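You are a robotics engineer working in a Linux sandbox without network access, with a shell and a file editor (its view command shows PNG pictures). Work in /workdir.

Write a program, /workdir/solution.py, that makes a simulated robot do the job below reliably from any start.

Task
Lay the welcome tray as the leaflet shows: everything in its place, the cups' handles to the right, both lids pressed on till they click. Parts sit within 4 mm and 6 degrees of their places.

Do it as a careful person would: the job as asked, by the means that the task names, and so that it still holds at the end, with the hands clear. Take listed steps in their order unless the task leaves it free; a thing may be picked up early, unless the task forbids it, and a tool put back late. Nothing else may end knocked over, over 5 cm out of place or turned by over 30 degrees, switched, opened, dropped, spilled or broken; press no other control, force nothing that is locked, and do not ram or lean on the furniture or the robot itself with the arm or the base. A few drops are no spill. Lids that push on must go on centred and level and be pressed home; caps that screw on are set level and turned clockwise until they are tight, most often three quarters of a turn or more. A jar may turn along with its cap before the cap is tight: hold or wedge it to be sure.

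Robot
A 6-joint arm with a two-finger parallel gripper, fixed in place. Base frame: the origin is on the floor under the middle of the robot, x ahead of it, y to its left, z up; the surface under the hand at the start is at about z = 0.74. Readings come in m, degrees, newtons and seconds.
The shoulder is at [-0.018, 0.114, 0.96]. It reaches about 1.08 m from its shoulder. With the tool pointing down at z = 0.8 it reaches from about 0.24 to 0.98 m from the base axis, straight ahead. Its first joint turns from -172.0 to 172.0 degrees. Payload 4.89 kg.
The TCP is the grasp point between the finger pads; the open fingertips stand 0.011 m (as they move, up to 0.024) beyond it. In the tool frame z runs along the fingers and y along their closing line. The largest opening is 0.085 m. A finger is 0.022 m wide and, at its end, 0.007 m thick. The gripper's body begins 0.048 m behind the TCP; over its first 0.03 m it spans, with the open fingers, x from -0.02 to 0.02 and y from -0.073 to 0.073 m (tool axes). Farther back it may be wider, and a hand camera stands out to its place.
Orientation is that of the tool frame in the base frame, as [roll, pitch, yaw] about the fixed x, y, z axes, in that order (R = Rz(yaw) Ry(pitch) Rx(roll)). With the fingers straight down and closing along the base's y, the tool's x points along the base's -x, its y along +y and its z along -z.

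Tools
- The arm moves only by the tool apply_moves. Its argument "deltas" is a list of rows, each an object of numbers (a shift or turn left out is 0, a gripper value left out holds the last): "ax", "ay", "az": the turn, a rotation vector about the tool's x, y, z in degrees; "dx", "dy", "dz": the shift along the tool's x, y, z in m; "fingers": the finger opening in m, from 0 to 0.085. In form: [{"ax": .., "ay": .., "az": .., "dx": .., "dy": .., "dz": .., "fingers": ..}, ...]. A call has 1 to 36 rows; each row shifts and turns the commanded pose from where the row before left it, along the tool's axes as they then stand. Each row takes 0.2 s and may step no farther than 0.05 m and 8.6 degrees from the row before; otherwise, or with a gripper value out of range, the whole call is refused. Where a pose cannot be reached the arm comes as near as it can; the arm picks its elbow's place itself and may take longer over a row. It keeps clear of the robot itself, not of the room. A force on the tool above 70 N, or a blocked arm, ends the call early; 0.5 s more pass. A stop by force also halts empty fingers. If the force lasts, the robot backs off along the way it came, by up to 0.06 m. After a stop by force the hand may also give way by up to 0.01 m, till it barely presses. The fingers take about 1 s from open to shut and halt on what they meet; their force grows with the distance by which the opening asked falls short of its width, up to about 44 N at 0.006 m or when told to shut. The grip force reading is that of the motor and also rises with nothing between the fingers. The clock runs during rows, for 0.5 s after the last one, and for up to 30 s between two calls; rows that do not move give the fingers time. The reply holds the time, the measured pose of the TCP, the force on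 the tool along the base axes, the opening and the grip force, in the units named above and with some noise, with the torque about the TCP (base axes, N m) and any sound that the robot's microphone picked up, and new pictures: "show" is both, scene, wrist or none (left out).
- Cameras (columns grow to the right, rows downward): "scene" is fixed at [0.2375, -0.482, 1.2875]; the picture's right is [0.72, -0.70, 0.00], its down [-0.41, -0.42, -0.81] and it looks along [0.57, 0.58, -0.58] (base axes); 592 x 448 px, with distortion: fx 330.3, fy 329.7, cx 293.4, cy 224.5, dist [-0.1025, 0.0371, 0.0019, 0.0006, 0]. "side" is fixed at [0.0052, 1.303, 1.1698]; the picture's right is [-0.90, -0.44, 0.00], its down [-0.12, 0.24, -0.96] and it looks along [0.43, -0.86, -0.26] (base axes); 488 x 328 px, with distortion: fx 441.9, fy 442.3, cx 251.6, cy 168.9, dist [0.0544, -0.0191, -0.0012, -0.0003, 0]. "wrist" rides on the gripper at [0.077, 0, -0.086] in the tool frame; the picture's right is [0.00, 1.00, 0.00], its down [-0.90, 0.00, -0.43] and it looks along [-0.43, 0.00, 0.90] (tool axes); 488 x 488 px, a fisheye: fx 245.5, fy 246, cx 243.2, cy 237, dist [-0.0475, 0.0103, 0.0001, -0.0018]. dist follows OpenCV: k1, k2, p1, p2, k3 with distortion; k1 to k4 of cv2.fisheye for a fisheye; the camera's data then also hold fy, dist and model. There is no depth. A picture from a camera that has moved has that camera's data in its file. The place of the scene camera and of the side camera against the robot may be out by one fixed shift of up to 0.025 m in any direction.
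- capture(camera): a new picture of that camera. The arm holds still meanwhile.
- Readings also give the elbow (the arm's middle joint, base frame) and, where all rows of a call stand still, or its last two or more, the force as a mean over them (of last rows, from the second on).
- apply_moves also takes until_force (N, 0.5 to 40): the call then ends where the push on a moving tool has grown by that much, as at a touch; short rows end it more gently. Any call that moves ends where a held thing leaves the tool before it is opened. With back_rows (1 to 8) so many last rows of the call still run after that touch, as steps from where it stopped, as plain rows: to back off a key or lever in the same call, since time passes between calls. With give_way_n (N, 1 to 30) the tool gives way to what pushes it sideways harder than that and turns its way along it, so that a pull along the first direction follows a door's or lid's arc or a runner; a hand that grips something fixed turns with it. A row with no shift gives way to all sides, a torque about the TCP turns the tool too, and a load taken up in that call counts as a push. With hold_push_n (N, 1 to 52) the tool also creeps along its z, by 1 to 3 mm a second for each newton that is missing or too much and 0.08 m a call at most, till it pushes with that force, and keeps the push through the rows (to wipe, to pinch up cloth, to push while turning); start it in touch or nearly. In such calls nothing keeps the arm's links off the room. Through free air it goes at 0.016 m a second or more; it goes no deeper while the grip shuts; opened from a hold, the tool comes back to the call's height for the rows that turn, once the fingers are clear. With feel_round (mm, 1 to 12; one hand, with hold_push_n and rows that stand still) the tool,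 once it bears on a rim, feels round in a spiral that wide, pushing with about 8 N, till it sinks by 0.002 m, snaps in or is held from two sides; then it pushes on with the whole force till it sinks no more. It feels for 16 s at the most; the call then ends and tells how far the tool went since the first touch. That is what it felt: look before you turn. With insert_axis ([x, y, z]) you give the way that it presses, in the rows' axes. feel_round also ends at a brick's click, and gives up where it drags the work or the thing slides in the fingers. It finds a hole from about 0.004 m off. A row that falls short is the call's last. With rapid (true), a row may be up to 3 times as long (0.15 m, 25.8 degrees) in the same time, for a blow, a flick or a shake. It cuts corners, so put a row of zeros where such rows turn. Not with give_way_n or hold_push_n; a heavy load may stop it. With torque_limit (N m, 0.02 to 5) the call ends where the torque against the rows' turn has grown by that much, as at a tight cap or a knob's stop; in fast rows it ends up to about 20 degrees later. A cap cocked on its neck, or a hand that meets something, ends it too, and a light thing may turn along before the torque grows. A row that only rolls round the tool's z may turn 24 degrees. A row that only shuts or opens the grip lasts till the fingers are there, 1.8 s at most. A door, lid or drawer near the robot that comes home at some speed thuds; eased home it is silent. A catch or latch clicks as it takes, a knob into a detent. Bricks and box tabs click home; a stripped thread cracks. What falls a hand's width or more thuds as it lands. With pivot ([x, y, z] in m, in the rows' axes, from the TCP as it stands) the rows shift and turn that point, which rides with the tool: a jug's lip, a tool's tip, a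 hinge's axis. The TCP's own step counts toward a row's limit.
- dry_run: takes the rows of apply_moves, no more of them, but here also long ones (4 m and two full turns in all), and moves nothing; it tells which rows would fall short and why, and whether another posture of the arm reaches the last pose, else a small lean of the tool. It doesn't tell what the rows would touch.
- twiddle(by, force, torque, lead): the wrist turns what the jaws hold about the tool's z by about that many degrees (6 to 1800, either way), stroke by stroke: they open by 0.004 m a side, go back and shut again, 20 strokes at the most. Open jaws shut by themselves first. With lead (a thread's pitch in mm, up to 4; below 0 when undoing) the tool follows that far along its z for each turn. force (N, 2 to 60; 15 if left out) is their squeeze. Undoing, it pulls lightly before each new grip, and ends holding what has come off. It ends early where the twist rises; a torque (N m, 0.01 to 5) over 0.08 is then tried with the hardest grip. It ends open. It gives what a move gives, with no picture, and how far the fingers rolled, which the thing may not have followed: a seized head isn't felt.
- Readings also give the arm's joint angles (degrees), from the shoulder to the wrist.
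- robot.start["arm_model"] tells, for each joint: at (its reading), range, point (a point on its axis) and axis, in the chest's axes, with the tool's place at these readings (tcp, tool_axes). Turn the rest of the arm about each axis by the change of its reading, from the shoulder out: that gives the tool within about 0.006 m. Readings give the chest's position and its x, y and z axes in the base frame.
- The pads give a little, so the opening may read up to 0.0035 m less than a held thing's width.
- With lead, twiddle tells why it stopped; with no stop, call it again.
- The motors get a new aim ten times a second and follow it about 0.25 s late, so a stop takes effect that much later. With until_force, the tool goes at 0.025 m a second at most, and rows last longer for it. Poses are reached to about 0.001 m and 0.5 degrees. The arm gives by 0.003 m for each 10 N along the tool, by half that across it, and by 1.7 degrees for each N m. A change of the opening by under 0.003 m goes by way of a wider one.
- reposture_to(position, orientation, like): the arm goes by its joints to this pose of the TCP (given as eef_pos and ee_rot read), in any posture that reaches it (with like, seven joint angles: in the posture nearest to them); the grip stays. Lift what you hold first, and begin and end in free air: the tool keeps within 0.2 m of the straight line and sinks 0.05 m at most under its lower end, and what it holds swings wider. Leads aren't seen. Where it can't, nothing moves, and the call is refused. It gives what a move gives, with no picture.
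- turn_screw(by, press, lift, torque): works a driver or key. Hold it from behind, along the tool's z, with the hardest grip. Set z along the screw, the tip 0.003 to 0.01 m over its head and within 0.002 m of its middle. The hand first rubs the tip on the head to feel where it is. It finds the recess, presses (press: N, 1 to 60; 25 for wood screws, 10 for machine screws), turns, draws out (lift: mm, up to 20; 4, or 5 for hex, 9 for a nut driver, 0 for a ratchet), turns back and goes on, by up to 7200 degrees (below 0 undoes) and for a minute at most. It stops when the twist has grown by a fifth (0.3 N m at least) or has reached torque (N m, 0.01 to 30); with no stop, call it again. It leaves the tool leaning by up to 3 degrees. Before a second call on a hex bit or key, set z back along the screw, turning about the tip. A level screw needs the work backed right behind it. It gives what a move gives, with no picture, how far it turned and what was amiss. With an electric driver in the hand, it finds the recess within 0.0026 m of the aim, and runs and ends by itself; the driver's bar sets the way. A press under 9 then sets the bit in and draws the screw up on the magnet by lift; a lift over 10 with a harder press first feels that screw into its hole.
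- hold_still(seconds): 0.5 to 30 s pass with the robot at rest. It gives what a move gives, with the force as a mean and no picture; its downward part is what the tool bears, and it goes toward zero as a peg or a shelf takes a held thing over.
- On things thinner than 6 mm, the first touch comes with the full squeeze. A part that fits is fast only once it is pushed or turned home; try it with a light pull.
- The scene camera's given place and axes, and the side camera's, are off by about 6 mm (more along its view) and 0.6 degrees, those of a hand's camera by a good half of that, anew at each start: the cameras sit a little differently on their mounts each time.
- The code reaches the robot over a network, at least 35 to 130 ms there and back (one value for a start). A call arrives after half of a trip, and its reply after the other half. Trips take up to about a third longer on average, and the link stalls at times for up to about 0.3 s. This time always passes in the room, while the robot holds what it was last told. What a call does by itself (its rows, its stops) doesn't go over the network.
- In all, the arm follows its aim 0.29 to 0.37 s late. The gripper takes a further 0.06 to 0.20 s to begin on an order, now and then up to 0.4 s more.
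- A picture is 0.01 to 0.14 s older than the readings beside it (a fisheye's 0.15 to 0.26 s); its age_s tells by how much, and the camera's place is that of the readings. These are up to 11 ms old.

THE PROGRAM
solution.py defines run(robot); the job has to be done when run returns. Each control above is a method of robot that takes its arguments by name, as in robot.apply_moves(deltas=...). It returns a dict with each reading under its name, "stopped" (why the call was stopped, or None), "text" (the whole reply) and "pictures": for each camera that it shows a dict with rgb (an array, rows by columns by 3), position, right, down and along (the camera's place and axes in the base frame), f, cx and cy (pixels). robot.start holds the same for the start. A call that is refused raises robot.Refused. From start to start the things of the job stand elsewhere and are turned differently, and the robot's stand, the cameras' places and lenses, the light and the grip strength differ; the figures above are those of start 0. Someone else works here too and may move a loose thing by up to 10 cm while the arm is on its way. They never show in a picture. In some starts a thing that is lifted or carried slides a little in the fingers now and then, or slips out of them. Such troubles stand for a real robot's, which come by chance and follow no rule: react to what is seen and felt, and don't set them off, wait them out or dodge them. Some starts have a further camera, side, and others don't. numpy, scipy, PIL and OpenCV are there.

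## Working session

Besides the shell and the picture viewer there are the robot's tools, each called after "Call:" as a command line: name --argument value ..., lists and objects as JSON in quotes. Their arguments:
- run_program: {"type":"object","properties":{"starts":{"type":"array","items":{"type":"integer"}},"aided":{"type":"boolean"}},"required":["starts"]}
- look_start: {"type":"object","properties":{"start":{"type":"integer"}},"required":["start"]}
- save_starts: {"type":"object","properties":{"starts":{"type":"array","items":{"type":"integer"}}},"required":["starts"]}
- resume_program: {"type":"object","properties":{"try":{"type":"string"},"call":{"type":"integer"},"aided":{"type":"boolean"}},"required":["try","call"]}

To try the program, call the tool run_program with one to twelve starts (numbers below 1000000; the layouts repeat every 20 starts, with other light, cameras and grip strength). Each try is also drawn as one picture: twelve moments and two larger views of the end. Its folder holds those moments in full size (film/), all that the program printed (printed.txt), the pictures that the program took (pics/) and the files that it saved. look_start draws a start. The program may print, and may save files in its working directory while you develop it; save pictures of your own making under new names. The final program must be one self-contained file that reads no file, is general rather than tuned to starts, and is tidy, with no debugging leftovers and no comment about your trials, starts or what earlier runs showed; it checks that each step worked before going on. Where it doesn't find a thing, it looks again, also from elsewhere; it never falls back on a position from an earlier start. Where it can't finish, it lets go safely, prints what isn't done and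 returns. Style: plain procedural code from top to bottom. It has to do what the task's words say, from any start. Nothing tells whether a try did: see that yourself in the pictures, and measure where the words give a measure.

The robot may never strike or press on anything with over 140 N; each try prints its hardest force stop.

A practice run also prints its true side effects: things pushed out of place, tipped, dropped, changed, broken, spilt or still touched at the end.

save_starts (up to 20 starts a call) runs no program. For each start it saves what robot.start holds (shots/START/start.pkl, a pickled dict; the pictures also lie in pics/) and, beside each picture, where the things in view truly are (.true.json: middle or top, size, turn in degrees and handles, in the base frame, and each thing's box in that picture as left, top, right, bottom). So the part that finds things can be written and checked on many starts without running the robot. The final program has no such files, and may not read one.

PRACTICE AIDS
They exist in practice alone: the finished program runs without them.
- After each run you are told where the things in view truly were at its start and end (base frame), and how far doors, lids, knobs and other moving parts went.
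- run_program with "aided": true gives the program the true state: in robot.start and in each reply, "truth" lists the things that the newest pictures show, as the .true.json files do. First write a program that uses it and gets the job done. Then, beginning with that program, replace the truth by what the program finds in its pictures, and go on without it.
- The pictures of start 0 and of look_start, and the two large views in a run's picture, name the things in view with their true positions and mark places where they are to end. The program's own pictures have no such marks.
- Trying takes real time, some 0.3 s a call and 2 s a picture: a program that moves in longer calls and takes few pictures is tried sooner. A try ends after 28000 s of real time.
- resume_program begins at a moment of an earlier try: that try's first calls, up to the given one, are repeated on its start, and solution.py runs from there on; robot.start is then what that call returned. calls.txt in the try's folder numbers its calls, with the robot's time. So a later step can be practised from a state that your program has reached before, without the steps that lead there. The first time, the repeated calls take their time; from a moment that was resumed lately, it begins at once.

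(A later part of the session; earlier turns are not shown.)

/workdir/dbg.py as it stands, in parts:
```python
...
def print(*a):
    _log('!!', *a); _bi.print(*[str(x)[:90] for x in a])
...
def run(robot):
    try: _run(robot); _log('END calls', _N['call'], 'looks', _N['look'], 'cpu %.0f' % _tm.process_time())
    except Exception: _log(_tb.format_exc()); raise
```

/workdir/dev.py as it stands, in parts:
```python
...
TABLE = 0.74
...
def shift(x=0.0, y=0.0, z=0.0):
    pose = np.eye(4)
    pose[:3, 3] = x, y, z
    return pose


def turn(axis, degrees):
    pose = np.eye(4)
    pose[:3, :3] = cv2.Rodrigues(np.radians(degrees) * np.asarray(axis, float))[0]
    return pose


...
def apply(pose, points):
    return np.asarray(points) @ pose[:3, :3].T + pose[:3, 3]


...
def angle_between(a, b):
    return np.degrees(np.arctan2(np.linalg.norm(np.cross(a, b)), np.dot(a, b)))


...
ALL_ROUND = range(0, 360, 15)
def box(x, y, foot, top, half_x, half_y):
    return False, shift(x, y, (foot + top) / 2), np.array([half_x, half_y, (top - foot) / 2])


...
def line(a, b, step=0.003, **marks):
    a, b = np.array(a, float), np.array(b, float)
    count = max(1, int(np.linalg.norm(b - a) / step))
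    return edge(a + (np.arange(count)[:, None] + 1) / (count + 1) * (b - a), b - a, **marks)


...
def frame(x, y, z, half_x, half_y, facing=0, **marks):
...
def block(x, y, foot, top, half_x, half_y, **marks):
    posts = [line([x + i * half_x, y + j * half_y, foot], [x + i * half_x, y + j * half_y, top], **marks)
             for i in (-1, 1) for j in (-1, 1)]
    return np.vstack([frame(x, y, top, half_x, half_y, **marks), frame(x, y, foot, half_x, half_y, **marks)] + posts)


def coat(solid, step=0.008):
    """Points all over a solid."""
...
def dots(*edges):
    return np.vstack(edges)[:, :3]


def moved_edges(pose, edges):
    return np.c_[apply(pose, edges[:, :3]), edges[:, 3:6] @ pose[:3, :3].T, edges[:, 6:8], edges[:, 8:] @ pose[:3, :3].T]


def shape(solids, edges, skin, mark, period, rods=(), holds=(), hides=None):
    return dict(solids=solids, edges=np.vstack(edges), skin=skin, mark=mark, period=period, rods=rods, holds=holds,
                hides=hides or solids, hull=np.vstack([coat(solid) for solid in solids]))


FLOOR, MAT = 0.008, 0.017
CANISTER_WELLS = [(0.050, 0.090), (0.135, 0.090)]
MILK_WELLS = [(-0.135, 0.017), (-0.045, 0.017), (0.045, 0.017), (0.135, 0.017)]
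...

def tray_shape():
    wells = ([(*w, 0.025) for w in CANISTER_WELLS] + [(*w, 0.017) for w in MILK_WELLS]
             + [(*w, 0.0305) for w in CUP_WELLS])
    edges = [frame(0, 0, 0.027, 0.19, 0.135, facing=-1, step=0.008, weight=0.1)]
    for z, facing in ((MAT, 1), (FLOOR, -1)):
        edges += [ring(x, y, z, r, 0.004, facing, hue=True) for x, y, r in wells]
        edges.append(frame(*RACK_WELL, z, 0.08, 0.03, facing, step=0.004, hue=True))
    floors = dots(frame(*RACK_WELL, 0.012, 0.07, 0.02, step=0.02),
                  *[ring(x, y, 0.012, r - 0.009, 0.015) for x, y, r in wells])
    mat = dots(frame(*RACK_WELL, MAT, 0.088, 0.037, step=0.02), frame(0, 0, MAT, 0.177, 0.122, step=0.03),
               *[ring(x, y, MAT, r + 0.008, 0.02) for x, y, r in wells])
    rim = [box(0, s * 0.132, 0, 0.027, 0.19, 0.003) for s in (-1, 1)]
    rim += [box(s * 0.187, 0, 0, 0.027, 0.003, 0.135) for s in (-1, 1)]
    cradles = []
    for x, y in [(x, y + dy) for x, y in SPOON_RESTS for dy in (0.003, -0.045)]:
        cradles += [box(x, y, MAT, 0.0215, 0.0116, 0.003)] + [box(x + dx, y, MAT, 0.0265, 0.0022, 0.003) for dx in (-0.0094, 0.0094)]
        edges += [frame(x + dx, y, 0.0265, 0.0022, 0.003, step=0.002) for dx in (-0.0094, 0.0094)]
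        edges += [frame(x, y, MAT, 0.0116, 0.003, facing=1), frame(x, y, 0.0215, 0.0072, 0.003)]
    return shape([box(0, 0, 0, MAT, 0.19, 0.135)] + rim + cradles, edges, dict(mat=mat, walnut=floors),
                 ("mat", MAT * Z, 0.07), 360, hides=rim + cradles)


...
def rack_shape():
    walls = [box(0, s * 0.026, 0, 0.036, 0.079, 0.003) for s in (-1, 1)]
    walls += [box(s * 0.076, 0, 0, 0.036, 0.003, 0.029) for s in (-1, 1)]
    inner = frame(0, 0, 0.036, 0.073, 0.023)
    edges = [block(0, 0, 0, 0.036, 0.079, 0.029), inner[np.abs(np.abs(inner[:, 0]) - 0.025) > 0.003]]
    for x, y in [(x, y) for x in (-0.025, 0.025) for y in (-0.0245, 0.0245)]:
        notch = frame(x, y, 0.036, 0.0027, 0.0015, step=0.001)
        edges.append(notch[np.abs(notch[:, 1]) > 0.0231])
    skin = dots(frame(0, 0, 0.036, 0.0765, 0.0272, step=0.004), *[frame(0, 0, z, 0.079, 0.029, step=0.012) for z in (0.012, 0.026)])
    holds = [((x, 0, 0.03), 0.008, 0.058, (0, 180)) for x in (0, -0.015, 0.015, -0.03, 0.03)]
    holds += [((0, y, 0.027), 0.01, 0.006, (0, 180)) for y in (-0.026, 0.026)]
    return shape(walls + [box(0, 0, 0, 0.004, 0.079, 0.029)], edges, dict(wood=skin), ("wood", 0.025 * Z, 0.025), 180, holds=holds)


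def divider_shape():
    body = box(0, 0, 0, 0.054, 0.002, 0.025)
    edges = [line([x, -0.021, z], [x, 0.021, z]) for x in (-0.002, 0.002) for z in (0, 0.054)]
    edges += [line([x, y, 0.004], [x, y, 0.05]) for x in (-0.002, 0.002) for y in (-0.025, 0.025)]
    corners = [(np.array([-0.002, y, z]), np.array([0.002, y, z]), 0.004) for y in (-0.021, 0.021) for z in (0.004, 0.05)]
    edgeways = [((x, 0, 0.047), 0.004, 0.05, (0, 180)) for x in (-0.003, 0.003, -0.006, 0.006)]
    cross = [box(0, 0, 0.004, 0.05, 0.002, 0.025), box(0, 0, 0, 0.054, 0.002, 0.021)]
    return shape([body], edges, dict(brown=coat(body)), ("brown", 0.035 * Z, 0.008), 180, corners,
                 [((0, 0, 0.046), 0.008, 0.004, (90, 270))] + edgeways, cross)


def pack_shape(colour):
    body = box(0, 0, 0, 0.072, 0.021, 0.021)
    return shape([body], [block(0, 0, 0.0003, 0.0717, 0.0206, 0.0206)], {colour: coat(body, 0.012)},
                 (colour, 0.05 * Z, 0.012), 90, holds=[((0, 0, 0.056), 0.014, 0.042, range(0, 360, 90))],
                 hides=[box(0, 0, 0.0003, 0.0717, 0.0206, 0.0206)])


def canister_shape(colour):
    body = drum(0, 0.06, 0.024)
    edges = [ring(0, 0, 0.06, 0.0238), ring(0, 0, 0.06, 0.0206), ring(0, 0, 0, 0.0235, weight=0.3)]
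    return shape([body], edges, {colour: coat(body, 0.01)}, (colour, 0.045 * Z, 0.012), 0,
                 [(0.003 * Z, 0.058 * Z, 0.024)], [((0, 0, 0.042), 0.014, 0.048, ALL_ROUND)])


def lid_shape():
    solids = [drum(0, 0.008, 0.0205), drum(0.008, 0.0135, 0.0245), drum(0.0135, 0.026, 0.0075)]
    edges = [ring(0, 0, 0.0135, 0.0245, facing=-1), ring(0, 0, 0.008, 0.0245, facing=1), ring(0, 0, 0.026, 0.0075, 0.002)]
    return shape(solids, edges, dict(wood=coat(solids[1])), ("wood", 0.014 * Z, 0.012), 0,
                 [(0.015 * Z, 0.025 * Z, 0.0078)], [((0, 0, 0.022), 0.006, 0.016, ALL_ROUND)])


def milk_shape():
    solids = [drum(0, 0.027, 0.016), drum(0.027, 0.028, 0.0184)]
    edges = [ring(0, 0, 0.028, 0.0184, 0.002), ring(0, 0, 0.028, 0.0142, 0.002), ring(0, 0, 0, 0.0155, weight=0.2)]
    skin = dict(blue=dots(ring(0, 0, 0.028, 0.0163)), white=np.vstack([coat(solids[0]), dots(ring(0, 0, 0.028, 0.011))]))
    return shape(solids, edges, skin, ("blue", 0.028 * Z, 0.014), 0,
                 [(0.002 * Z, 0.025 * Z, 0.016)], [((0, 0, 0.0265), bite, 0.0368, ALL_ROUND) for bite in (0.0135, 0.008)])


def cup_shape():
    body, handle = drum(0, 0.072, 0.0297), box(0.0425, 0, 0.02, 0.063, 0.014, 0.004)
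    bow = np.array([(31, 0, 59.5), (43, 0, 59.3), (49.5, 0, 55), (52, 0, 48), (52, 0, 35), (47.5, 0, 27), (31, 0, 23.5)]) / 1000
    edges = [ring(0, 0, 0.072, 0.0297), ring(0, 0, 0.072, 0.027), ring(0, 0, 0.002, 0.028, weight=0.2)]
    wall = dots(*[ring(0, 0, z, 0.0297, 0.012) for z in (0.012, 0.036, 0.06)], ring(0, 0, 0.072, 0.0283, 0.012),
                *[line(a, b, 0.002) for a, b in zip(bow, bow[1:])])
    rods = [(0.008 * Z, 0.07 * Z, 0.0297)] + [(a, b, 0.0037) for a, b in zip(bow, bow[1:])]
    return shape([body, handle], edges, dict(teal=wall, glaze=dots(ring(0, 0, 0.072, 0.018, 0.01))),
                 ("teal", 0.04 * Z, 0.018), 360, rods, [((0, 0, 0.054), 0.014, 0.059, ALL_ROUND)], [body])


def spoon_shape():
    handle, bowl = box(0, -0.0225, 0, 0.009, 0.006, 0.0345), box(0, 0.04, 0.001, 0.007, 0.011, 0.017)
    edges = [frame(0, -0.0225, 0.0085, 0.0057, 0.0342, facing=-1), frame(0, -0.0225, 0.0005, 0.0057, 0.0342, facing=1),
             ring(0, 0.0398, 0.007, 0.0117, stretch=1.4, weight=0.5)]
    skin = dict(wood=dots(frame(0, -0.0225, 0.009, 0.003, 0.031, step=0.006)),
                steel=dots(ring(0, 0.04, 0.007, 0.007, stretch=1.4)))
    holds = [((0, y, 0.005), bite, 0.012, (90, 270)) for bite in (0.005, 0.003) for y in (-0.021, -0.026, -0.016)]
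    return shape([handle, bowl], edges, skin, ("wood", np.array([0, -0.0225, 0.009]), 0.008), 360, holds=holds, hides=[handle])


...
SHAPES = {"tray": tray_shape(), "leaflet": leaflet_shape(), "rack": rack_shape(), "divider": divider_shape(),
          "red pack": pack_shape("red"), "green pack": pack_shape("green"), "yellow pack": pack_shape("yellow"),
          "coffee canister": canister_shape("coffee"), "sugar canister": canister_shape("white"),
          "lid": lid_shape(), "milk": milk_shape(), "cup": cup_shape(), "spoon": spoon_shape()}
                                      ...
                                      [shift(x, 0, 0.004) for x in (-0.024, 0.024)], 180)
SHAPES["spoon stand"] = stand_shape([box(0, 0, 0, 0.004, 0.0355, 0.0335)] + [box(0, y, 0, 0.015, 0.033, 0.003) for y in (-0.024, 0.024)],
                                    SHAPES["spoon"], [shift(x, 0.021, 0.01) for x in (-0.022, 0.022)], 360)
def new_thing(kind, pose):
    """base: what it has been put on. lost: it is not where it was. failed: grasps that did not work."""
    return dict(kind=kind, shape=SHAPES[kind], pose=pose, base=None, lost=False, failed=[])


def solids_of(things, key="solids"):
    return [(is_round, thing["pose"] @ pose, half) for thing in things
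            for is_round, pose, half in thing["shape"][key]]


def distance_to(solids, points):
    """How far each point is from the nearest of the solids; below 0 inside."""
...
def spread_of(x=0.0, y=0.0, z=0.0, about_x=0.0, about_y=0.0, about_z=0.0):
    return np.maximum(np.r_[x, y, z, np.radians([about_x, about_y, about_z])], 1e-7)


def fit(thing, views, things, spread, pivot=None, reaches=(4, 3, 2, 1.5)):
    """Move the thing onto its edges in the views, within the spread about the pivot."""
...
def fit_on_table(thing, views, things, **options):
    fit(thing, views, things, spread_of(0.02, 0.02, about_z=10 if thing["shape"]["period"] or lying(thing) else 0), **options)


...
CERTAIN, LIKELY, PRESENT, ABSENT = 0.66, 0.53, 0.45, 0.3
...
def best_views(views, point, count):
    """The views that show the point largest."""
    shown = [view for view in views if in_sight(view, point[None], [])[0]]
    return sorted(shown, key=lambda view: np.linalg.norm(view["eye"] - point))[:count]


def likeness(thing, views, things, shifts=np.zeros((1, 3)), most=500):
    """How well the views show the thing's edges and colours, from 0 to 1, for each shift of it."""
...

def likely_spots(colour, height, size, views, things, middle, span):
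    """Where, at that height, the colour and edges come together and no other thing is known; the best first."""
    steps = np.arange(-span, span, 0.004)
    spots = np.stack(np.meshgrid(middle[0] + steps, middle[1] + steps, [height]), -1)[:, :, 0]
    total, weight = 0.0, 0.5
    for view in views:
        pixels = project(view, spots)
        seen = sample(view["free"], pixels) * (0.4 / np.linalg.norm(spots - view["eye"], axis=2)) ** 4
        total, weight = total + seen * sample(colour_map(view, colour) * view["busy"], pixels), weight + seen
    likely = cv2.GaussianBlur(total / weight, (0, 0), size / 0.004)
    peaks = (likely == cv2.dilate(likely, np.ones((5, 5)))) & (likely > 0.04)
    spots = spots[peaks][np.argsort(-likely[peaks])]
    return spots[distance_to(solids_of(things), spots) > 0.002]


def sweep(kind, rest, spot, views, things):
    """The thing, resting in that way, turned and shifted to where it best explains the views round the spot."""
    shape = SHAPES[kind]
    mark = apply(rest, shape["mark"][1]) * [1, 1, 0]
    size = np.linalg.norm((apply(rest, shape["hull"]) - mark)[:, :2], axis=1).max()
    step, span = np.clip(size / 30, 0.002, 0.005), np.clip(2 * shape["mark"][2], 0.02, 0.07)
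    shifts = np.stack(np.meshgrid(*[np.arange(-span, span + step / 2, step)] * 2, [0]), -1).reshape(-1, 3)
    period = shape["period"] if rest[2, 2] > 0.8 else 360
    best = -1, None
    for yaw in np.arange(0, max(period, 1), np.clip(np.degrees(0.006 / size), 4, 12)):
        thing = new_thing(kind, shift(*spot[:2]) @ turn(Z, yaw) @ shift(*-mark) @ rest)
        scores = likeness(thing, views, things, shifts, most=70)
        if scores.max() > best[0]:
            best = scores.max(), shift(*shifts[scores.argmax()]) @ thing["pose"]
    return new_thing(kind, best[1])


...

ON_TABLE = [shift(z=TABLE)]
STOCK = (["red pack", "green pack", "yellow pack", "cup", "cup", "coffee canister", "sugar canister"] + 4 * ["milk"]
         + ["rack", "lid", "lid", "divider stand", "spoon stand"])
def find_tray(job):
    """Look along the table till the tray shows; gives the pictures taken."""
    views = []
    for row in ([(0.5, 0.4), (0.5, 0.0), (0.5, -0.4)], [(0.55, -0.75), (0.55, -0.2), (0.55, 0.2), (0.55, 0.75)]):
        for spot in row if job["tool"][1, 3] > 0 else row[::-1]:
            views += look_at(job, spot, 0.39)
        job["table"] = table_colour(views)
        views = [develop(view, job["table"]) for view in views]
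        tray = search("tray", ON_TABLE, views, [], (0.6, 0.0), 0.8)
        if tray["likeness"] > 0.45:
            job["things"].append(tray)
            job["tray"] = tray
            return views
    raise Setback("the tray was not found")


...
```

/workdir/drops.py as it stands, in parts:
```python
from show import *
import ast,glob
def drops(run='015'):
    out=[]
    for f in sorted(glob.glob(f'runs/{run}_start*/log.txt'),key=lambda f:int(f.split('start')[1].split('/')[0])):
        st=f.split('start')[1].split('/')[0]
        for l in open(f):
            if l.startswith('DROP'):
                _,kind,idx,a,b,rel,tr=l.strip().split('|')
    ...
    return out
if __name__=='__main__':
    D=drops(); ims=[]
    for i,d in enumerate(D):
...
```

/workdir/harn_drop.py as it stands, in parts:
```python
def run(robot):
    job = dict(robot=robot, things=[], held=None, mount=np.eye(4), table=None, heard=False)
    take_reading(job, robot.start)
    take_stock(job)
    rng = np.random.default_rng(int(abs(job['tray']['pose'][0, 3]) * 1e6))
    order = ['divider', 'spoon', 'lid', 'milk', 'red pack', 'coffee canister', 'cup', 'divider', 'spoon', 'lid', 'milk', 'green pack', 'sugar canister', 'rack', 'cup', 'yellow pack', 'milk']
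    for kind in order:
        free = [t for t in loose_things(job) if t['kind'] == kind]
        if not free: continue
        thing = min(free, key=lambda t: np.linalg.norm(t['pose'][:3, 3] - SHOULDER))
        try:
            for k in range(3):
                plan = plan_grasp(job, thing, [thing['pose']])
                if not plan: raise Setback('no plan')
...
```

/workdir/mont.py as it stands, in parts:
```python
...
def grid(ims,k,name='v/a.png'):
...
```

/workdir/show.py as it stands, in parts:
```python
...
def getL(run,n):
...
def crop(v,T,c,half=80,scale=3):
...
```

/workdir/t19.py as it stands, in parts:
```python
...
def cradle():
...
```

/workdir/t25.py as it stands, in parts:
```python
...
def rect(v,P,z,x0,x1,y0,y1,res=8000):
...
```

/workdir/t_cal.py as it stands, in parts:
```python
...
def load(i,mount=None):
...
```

View /workdir/v/b.png

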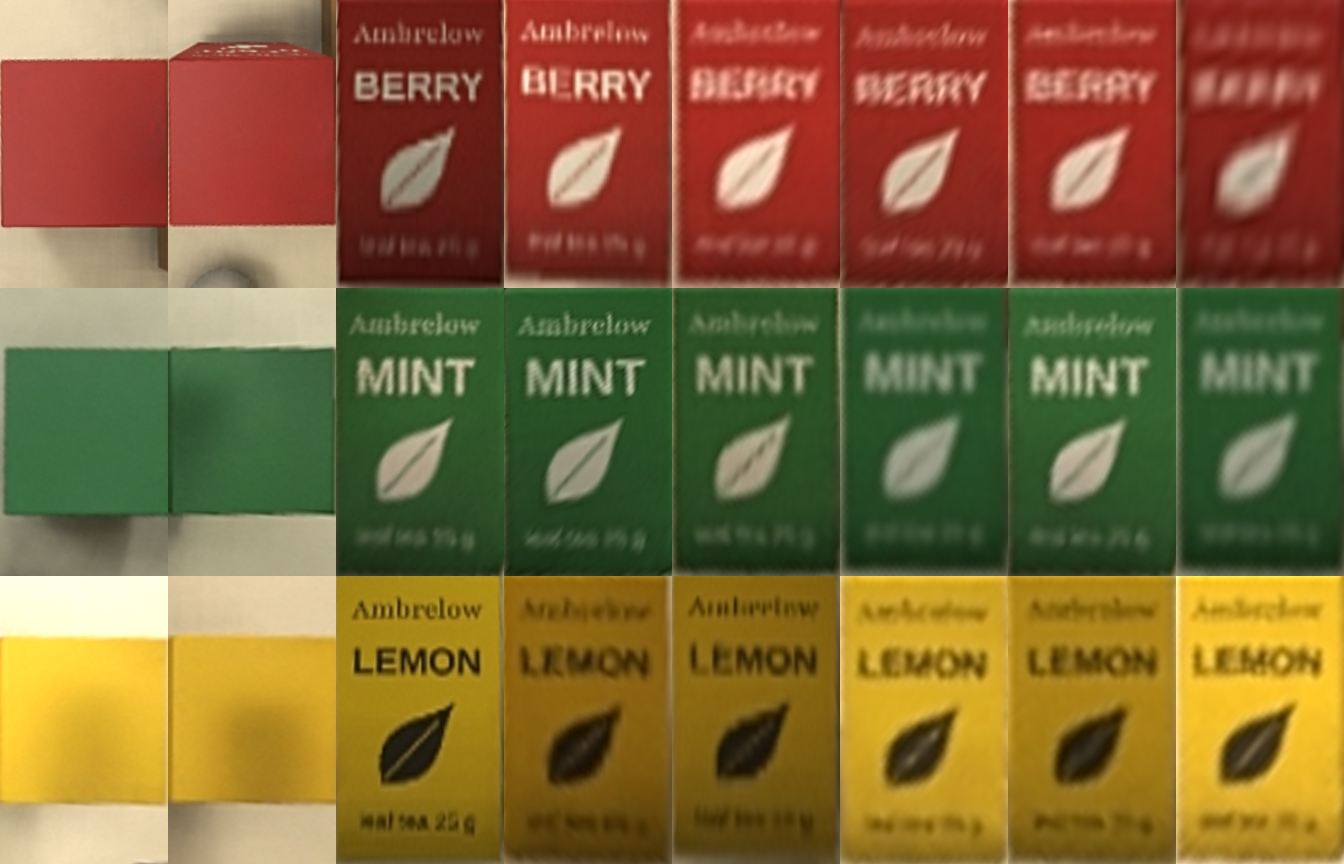

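View /workdir/v/a.png

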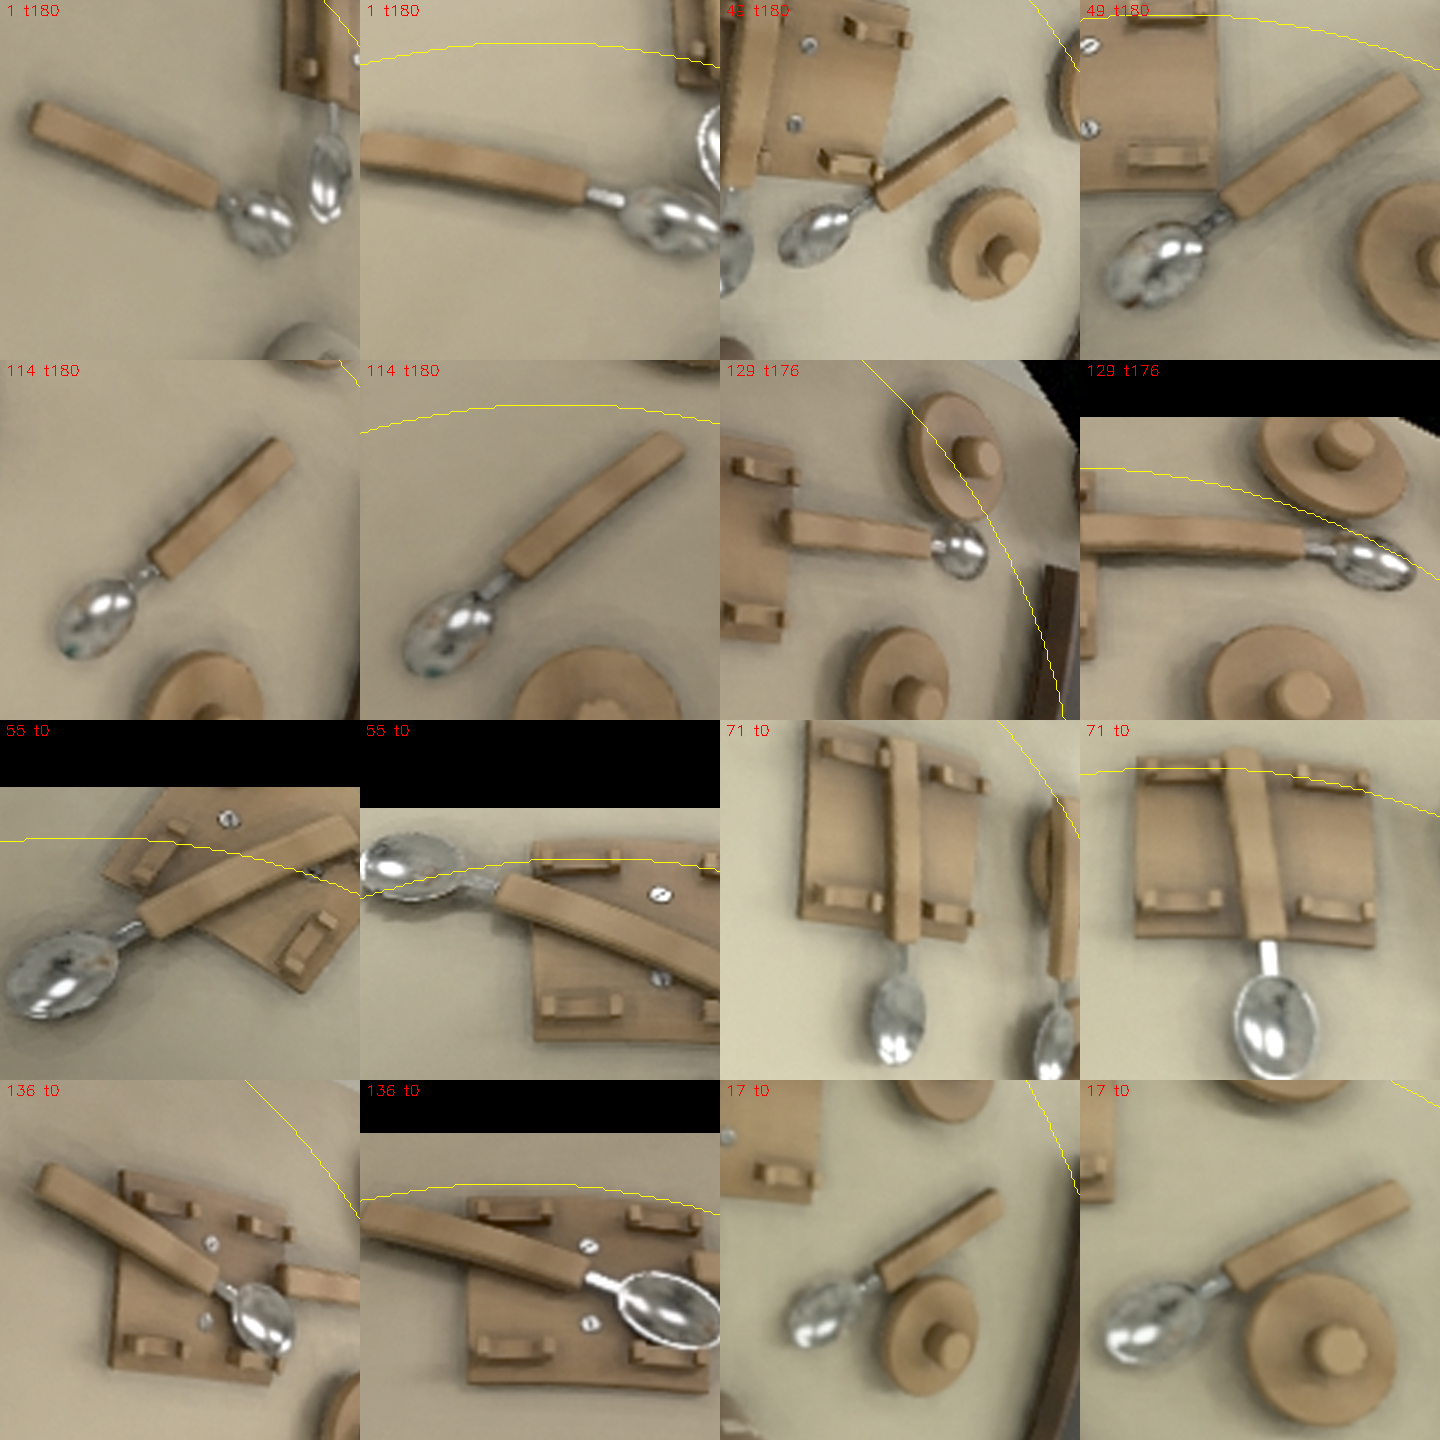

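```bash
cd /workdir; export OMP_NUM_THREADS=1 OPENBLAS_NUM_THREADS=1; cat > t28.py <<'E'
from drops import *
D=drops(); import collections
for k in ('pack','canister','cup','milk','rack'):
    print(k,sorted([d['tr']['tilt'] for d in D if k in d['kind'] and d['tr']]))
ims=[]
for i,d in enumerate(D):
    if d['kind']=='lid' and d['L']:
        v,T,_=getL(d['run'],d['L'][-1]); im=crop(v,[],[*d['rel'][:2,3],.75],110,1); cv2.putText(im,'%d'%i,(5,15),0,.5,(0,0,255)); ims.append(im)
grid(ims,7)
# spoon stand side detail
from t25 import rect
v,T,_=getL(D[71]['run'],D[71]['L'][-1]); st=[t for t in T if t['kind']=='spoon stand'][0]
out=[]
for z in (.004,.010,.015):
    acc=0;w=0
    for i in (71,136,55,23,120):
        for n in D[i]['L']:
            v,T,_=getL(D[i]['run'],n); st=[t for t in T if t['kind']=='spoon stand'][0]
            im,f=rect(v,st['pose'],z,-.04,.04,-.04,.04,6000); acc=acc+im*f[...,None]; w=w+f[...,None]
    out.append(np.clip(acc/(w+1e-6)*1.3,0,255).astype(np.uint8)[...,::-1])
cv2.imwrite('v/b.png',np.hstack(out))
E
python3 t28.py
```

```text
pack [0, 0, 0, 0, 0, 0, 0, 0, 0, 0, 0, 0, 0, 0, 0, 0, 0, 0, 55, 82, 90, 90, 90, 90, 90, 90, 90, 90, 90, 90, 90, 90, 90]
canister [0, 0, 0, 0, 0, 0, 0, 0, 20, 44, 57, 90, 90, 90, 90, 90, 90, 90, 90, 90, 90, 90, 90]
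cup [0, 0, 0, 0, 0, 0, 89, 89, 89, 89, 89, 89, 89, 89, 89, 89, 89, 89, 89, 89, 90, 90, 90, 90]
milk [0, 0, 0, 0, 0, 0, 0, 0, 0, 0, 0, 0, 0, 0, 11, 84, 84, 84, 84, 84, 84, 89, 180, 180, 180, 180, 180]
rack [0, 0, 0, 0, 0, 0, 0, 0, 0, 0, 0, 0]
```

View /workdir/v/a.png

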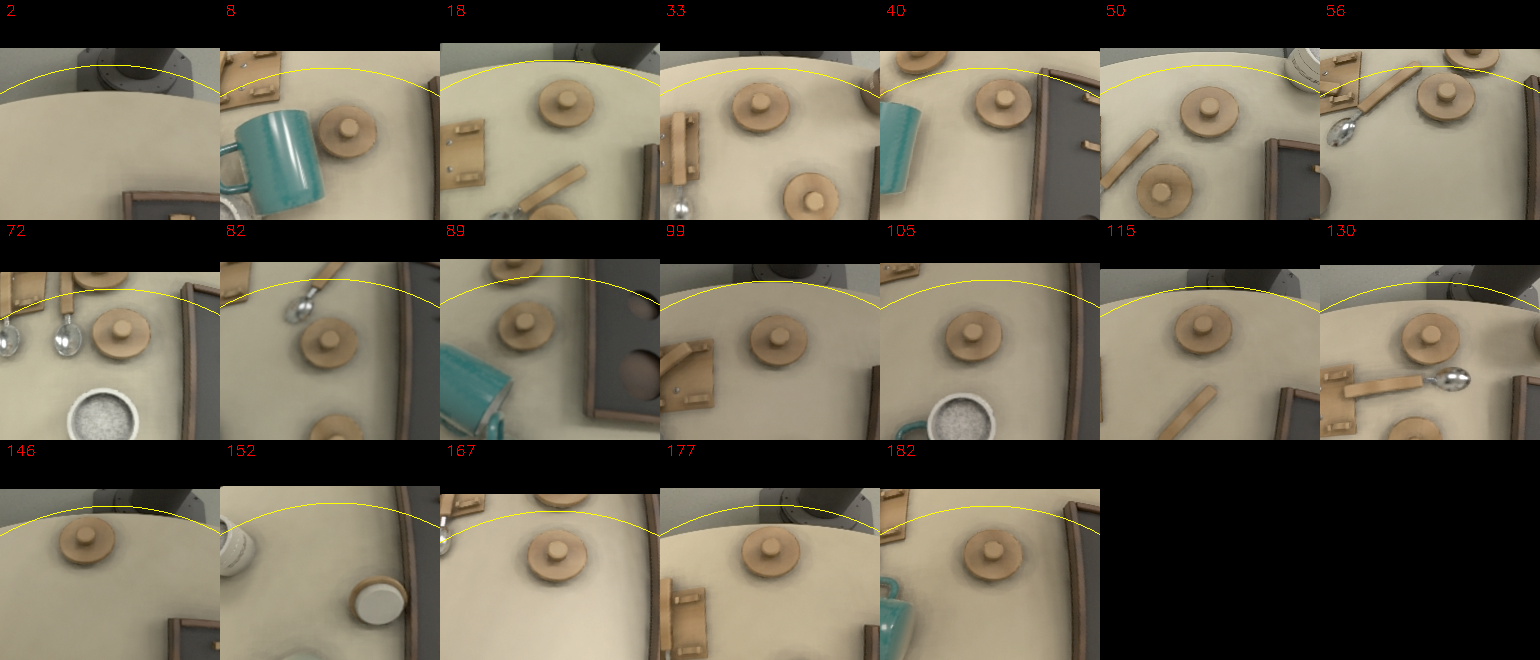

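View /workdir/v/b.png

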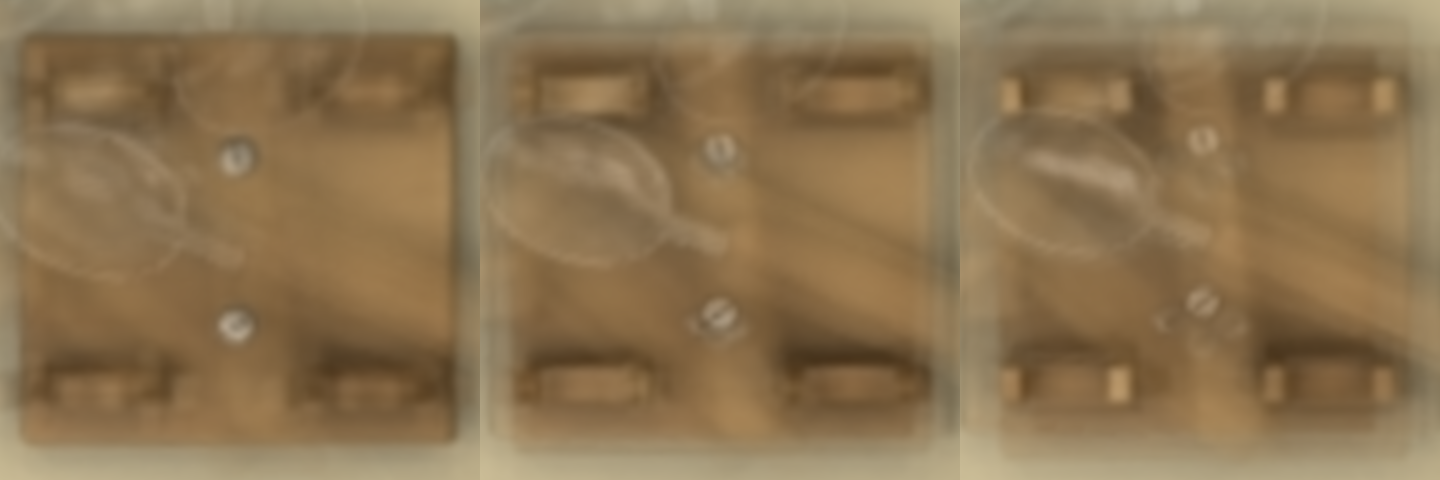

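```bash
cd /workdir; export OMP_NUM_THREADS=1 OPENBLAS_NUM_THREADS=1; python3 - <<'E'
s=open('src/b_models.py').read()
def rep(a,b,c=1):
    global s
    assert s.count(a)>=1,a
    s=s.replace(a,b)
rep('''def shape(solids, edges, skin, mark, period, rods=(), holds=(), hides=None):
    return dict(solids=solids, edges=np.vstack(edges), skin=skin, mark=mark, period=period, rods=rods, holds=holds,
                hides=hides or solids, hull=np.vstack([coat(solid) for solid in solids]))
''','''def tilted(tilts, sides=(0,)):
    """Turns that tip a thing over by the tilts, with its side of that heading up."""
    return [turn(Y, -tilt) @ turn(Z, -side) for tilt in tilts for side in sides]


def shape(solids, edges, skin, mark, period, rods=(), holds=(), hides=None, falls=()):
    return dict(solids=solids, edges=np.vstack(edges), skin=skin, mark=mark, period=period, rods=rods, holds=holds,
                hides=hides or solids, falls=list(falls), hull=np.vstack([coat(solid) for solid in solids]))
''')
rep('''("wood", 0.025 * Z, 0.025), 180, holds=holds)''','''("wood", 0.025 * Z, 0.025), 180, holds=holds,
                 falls=tilted((25, 90, 180), [90]) + tilted([12]))''')
rep('''+ edgeways, cross)''','''+ edgeways, cross,
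                 tilted((22, 45, 68, 90)) + tilted([90], (22, 45, 68, 90)) + tilted((30, 60), [90]) + tilted([70], [20]))''')
old=s[s.index("def pack_shape"):s.index("def canister_shape")]
rep(old,'''def pack_shape(colour):
    carton = box(0, 0, 0.0003, 0.0717, 0.0206, 0.0206)
    leaf = np.array([(8, 39.5), (-2, 35.7), (-8.3, 30.7), (-10.2, 24.5), (-8, 19.2), (-2, 20.2), (3.5, 25), (6, 32), (8, 39.5)])
    plain = [(x, z) for x in (-14, 14) for z in (4, 20, 24, 32, 40)] + [(-4, 43), (0, 43), (4, 43), (0, 4), (0, 15), (0, 69)]
    leaf, plain = (np.insert(points, 1, -20.6, axis=1) / 1000 for points in (leaf, np.array(plain, float)))
    sides = [turn(Z, angle) for angle in range(0, 360, 90)]
    edges = [block(0, 0, 0.0003, 0.0717, 0.0206, 0.0206)]
    edges += [moved_edges(side, line(a, b, side=-Y)) for side in sides for a, b in zip(leaf, leaf[1:])]
    skin = np.vstack([apply(side, plain) for side in sides] + [dots(frame(0, 0, z, 0.014, 0.014, step=0.007)) for z in (0, 0.072)])
    return shape([box(0, 0, 0, 0.072, 0.021, 0.021)], edges, {colour: skin}, (colour, 0.05 * Z, 0.012), 90,
                 holds=[((0, 0, 0.056), 0.014, 0.042, range(0, 360, 90))], hides=[carton], falls=tilted((25, 55, 90, 120)))


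''')
rep('''[((0, 0, 0.042), 0.014, 0.048, ALL_ROUND)])''','''[((0, 0, 0.042), 0.014, 0.048, ALL_ROUND)], falls=tilted((25, 55, 90, 120, 180)))''')
rep('''[((0, 0, 0.022), 0.006, 0.016, ALL_ROUND)])''','''[((0, 0, 0.022), 0.006, 0.016, ALL_ROUND)], falls=tilted((25, 55, 90, 150, 180)))''')
rep('''for bite in (0.0135, 0.008)])''','''for bite in (0.0135, 0.008)],
                 falls=tilted((25, 55, 84, 150, 180)))''')
rep('''ALL_ROUND)], [body])''','''ALL_ROUND)], [body],
                 tilted([90], range(-120, 121, 40)) + tilted([25], range(0, 360, 90)) + tilted([180]))''')
rep('''holds=holds, hides=[handle])''','''holds=holds, hides=[handle],
                 falls=tilted((35, 90, 145), (0, 180)) + tilted([180]) + tilted((12, 168), (90, 270)))''')
rep('''[box(0, 0, 0, 0.004, 0.0355, 0.0335)] + [box(0, y, 0, 0.015, 0.033, 0.003) for y in (-0.024, 0.024)],''',
 '''[box(0, 0, 0, 0.004, 0.0355, 0.0335)] + [solid for x in (-0.022, 0.022) for y in (-0.024, 0.024) for solid in cradle(x, y, 0.01)],''')
rep('''def tray_shape():''','''def cradle(x, y, seat):
    """The bar and the two posts that hold a spoon's handle."""
    return [box(x, y, 0, seat, 0.0116, 0.003)] + [box(x + dx, y, 0, seat + 0.005, 0.0022, 0.003) for dx in (-0.0094, 0.0094)]


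def tray_shape():''')
rep('''[box(x, y, MAT, 0.0215, 0.0116, 0.003)] + [box(x + dx, y, MAT, 0.0265, 0.0022, 0.003) for dx in (-0.0094, 0.0094)]''','cradle(x, y, 0.0215)')
open('src/b_models.py','w').write(s)

s=open('src/d_find.py').read()
old=s[s.index("def sweep("):]
rep(old,'''def sweep(kind, rest, spot, span, heights, views, things):
    """The thing in that rest, turned and shifted to where it best explains the views round the spot."""
    shape = SHAPES[kind]
    mark = apply(rest, shape["mark"][1]) * [1, 1, 0]
    size = np.linalg.norm((apply(rest, shape["hull"]) - mark)[:, :2], axis=1).max()
    step = np.clip(size / 30, span / 12, 0.005)
    shifts = np.stack(np.meshgrid(*[np.arange(-span, span + step / 2, step)] * 2, heights), -1).reshape(-1, 3)
    best = dict(likeness=-1)
    for yaw in np.arange(0, max(shape["period"], 1) if rest[2, 2] > 0.99 else 360, np.clip(np.degrees(0.006 / size), 4, 12)):
        thing = new_thing(kind, shift(*spot[:2]) @ turn(Z, yaw) @ shift(*-mark) @ rest)
        scores = likeness(thing, views, things, shifts, most=70)
        if scores.max() > best["likeness"]:
            best = dict(thing, pose=shift(*shifts[scores.argmax()]) @ thing["pose"], likeness=scores.max())
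    return best


def overlaps(thing, things):
    """Whether the thing takes up room that another one has."""
    return np.mean(distance_to(solids_of(things), apply(thing["pose"], thing["shape"]["hull"])) < -0.002) > 0.04


def search(kind, views, things, middle, span):
    """The upright thing of that kind that the views show best round the middle, besides the known things."""
    colour, mark, size = SHAPES[kind]["mark"]
    spots = likely_spots(colour, TABLE + mark[2], size, views, middle, span)
    best = dict(likeness=0.0)
    for spot in spots[distance_to(solids_of(things), spots) > 0.002][:8 if SHAPES[kind]["period"] else 60]:
        near = best_views(views, spot, 3)
        if near and best["likeness"] < CERTAIN:
            thing = sweep(kind, shift(z=TABLE), spot, np.clip(2 * size, 0.02, 0.07), [0], near, things)
            fit_on_table(thing, near, things)
            thing["likeness"] = likeness(thing, near, things)[0]
            if thing["likeness"] > best["likeness"] and not overlaps(thing, things):
                best = thing
    return best


def on_table(thing, pose):
    """The pose moved up or down till the thing touches the table."""
    return shift(z=TABLE - apply(pose, thing["shape"]["hull"])[:, 2].min()) @ pose


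def settle(thing, views, things):
    """Fit the thing at any height and tilt; a pose counts for less the more it floats or sinks in."""
    middle = shift(*apply(thing["pose"], thing["shape"]["hull"].mean(0)))
    fit(thing, views, things, spread_of(0.01, 0.01, 0.01, 10, 10, 10), middle, (6, 5, 4, 3, 2, 1.5))
    gap = distance_to(solids_of(things) + [TABLE_TOP], apply(thing["pose"], thing["shape"]["hull"])).min()
    thing["likeness"] = likeness(thing, views, things)[0] - 15 * np.clip(abs(gap) - 0.003, 0, 0.01)


def search_fallen(thing, views, things, middle, span):
    """The thing in whatever pose the views show it best round the middle."""
    colour, _, size = thing["shape"]["mark"]
    parts = [other for other in things if other["shape"]["holds"] and other["kind"] != "rack"]
    spots = likely_spots(colour, TABLE + 0.02, size, views, middle, span)
    chosen = [np.r_[middle, TABLE + 0.02]]
    for spot in spots[distance_to(solids_of(parts), spots) > 0.002]:
        if len(chosen) < 6 and np.abs(np.array(chosen) - spot).max(1).min() > 0.02:
            chosen.append(spot)
    tries = []
    for spot in chosen:
        near = best_views(views, spot, 4)
        tries += [(sweep(thing["kind"], on_table(thing, rest), spot, 0.036, [0, 0.008, 0.016], near, things), near)
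                  for rest in [np.eye(4)] + thing["shape"]["falls"] if len(near) > 1]
    tries = sorted(tries, key=lambda pair: -pair[0]["likeness"])[:24]
    for found, near in tries:
        settle(found, near, things)
    return max([found for found, _ in tries if not overlaps(found, parts)] + [dict(likeness=0.0)],
               key=lambda found: found["likeness"])
''')
rep("def likely_spots(colour, height, size, views, things, middle, span):","def likely_spots(colour, height, size, views, middle, span):")
rep('''come together and no other thing is known; the best first."""''','''come together; the best first."""''')
rep('''    spots = spots[peaks][np.argsort(-likely[peaks])]
    return spots[distance_to(solids_of(things), spots) > 0.002]
''','''    return spots[peaks][np.argsort(-likely[peaks])]
''')
open('src/d_find.py','w').write(s)
s=open('src/b_models.py').read()
rep("FLOOR, MAT = 0.008, 0.017\n","TABLE_TOP = box(0, 0, 0, TABLE, 2, 2)\nFLOOR, MAT = 0.008, 0.017\n")
open('src/b_models.py','w').write(s)
s=open('src/f_survey.py').read()
rep("ON_TABLE = [shift(z=TABLE)]\n",""); rep("ON_TABLE, ","")
open('src/f_survey.py','w').write(s)
E
./build.sh dev.py
cat > t29.py <<'E'
from drops import *
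import time,os,multiprocessing as mp
D=drops()
def scene(i,found):
    d=D[i]; V=[getL(d['run'],n) for n in d['L']]; T=V[-1][1]
    for j in range(i):
        if D[j]['run']==d['run']:
            T[D[j]['idx']]['pose']=found[j] if found.get(j) is not None else s.shift(3,3,0)
    th=T[d['idx']]; return [v[0] for v in V],th,[t for t in T if t is not th]
def centre(th):
    h=th['shape']['hull']; return s.apply(th['pose'],(h.min(0)+h.max(0))/2)
def judge(d,f):
    if 'pose' not in f: return 'none',False
    t=s.angle_between(f['pose'][:3,2],s.Z)
    if not d['tr']: return 'like %.2f tilt %.0f (no truth)'%(f['likeness'],t),None
    e=(centre(f)-d['tr']['centre'])*1e3; dt=abs(t-d['tr']['tilt'])
    if d['kind']=='divider': dt=min(dt,abs(180-t-d['tr']['tilt']))
    return 'like %.2f tilt %.0f/%d err %s'%(f['likeness'],t,d['tr']['tilt'],e.round(1)),np.linalg.norm(e)<4.5 and dt<12
def work(run):
    found=dict(OLD); out=[]
    for i,d in enumerate(D):
        if d['run']!=run or not d['L'] or not any(k in d['kind'] or k==str(i) for k in KINDS): continue
        V,th,T=scene(i,found); t0=time.time(); V=V[-4:]
        mid=np.mean([v['eye'][:2] for v in V],0)+[.02,0]
        f=s.search_fallen(th,V,T,mid,.14); txt,ok=judge(d,f)
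        found[i]=f['pose'] if f['likeness']>.45 and ok is not False else found.get(i)
        out.append((i,found[i],f.get('pose'),ok,'%d %s %s %s %.0fs'%(i,d['kind'],{True:'ok',False:'BAD',None:'?'}[ok if ok is None else bool(ok)],txt,time.time()-t0)))
    return out
OLD=pickle.load(open('v/found.pkl','rb')) if os.path.exists('v/found.pkl') else {}
if __name__=='__main__':
    KINDS=sys.argv[1:] or ['']
    R=sum(mp.Pool(2).map(work,sorted({d['run'] for d in D}),1),[])
    OLD.update({r[0]:r[1] for r in R}); pickle.dump(OLD,open('v/found.pkl','wb')); pickle.dump({r[0]:r[2] for r in R},open('v/last.pkl','wb'))
    open('v/t29.txt','w').write('\n'.join(r[4] for r in sorted(R,key=lambda r:(D[r[0]]['kind'],r[0])))+'\n')
E
(time python3 t29.py) 2>&1 | tail -5; grep -c ' ok ' v/t29.txt; grep -v ' ok ' v/t29.txt
```

```text
Still running in the background as job /tmp/bash_jobs.1000/4298191ae6ea (pid 5127).
```

```bash
cd /workdir; ps aux | grep t29 | head -3; export OMP_NUM_THREADS=1 OPENBLAS_NUM_THREADS=1; cat > t30.py <<'E'
from t29 import *
import cProfile,pstats
i=int(sys.argv[1]); V,th,T=scene(i,{}); V=V[-4:]; mid=np.mean([v['eye'][:2] for v in V],0)+[.02,0]
cProfile.run('f=s.search_fallen(th,V,T,mid,.14)','v/prof'); print(judge(D[i],f)); pstats.Stats('v/prof').sort_stats('tottime').print_stats(8)
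E
python3 t30.py 1 | cut -c1-150 | tail -20
```

```text
('like 0.85 tilt 12/180 err [-0.3  1.   0.7]', np.False_)
Tue Dec 22 00:10:33 2026    v/prof

         31463509 function calls in 277.779 seconds

   Ordered by: internal time
   List reduced from 166 to 8 due to restriction <8>

   ncalls  tottime  percall  cumtime  percall filename:lineno(function)
     5024   49.157    0.010  272.298    0.054 /workdir/dev.py:635(likeness)
    97316   40.510    0.000   52.905    0.001 /workdir/dev.py:326(hidden)
    90127   35.531    0.000   35.531    0.000 {remap}
    16144   28.511    0.002   82.314    0.005 /workdir/dev.py:515(blockers)
  1136574   13.735    0.000   13.735    0.000 {method 'reduce' of 'numpy.ufunc' objects}
    87746   10.393    0.000   10.393    0.000 /workdir/dev.py:407(project)
```

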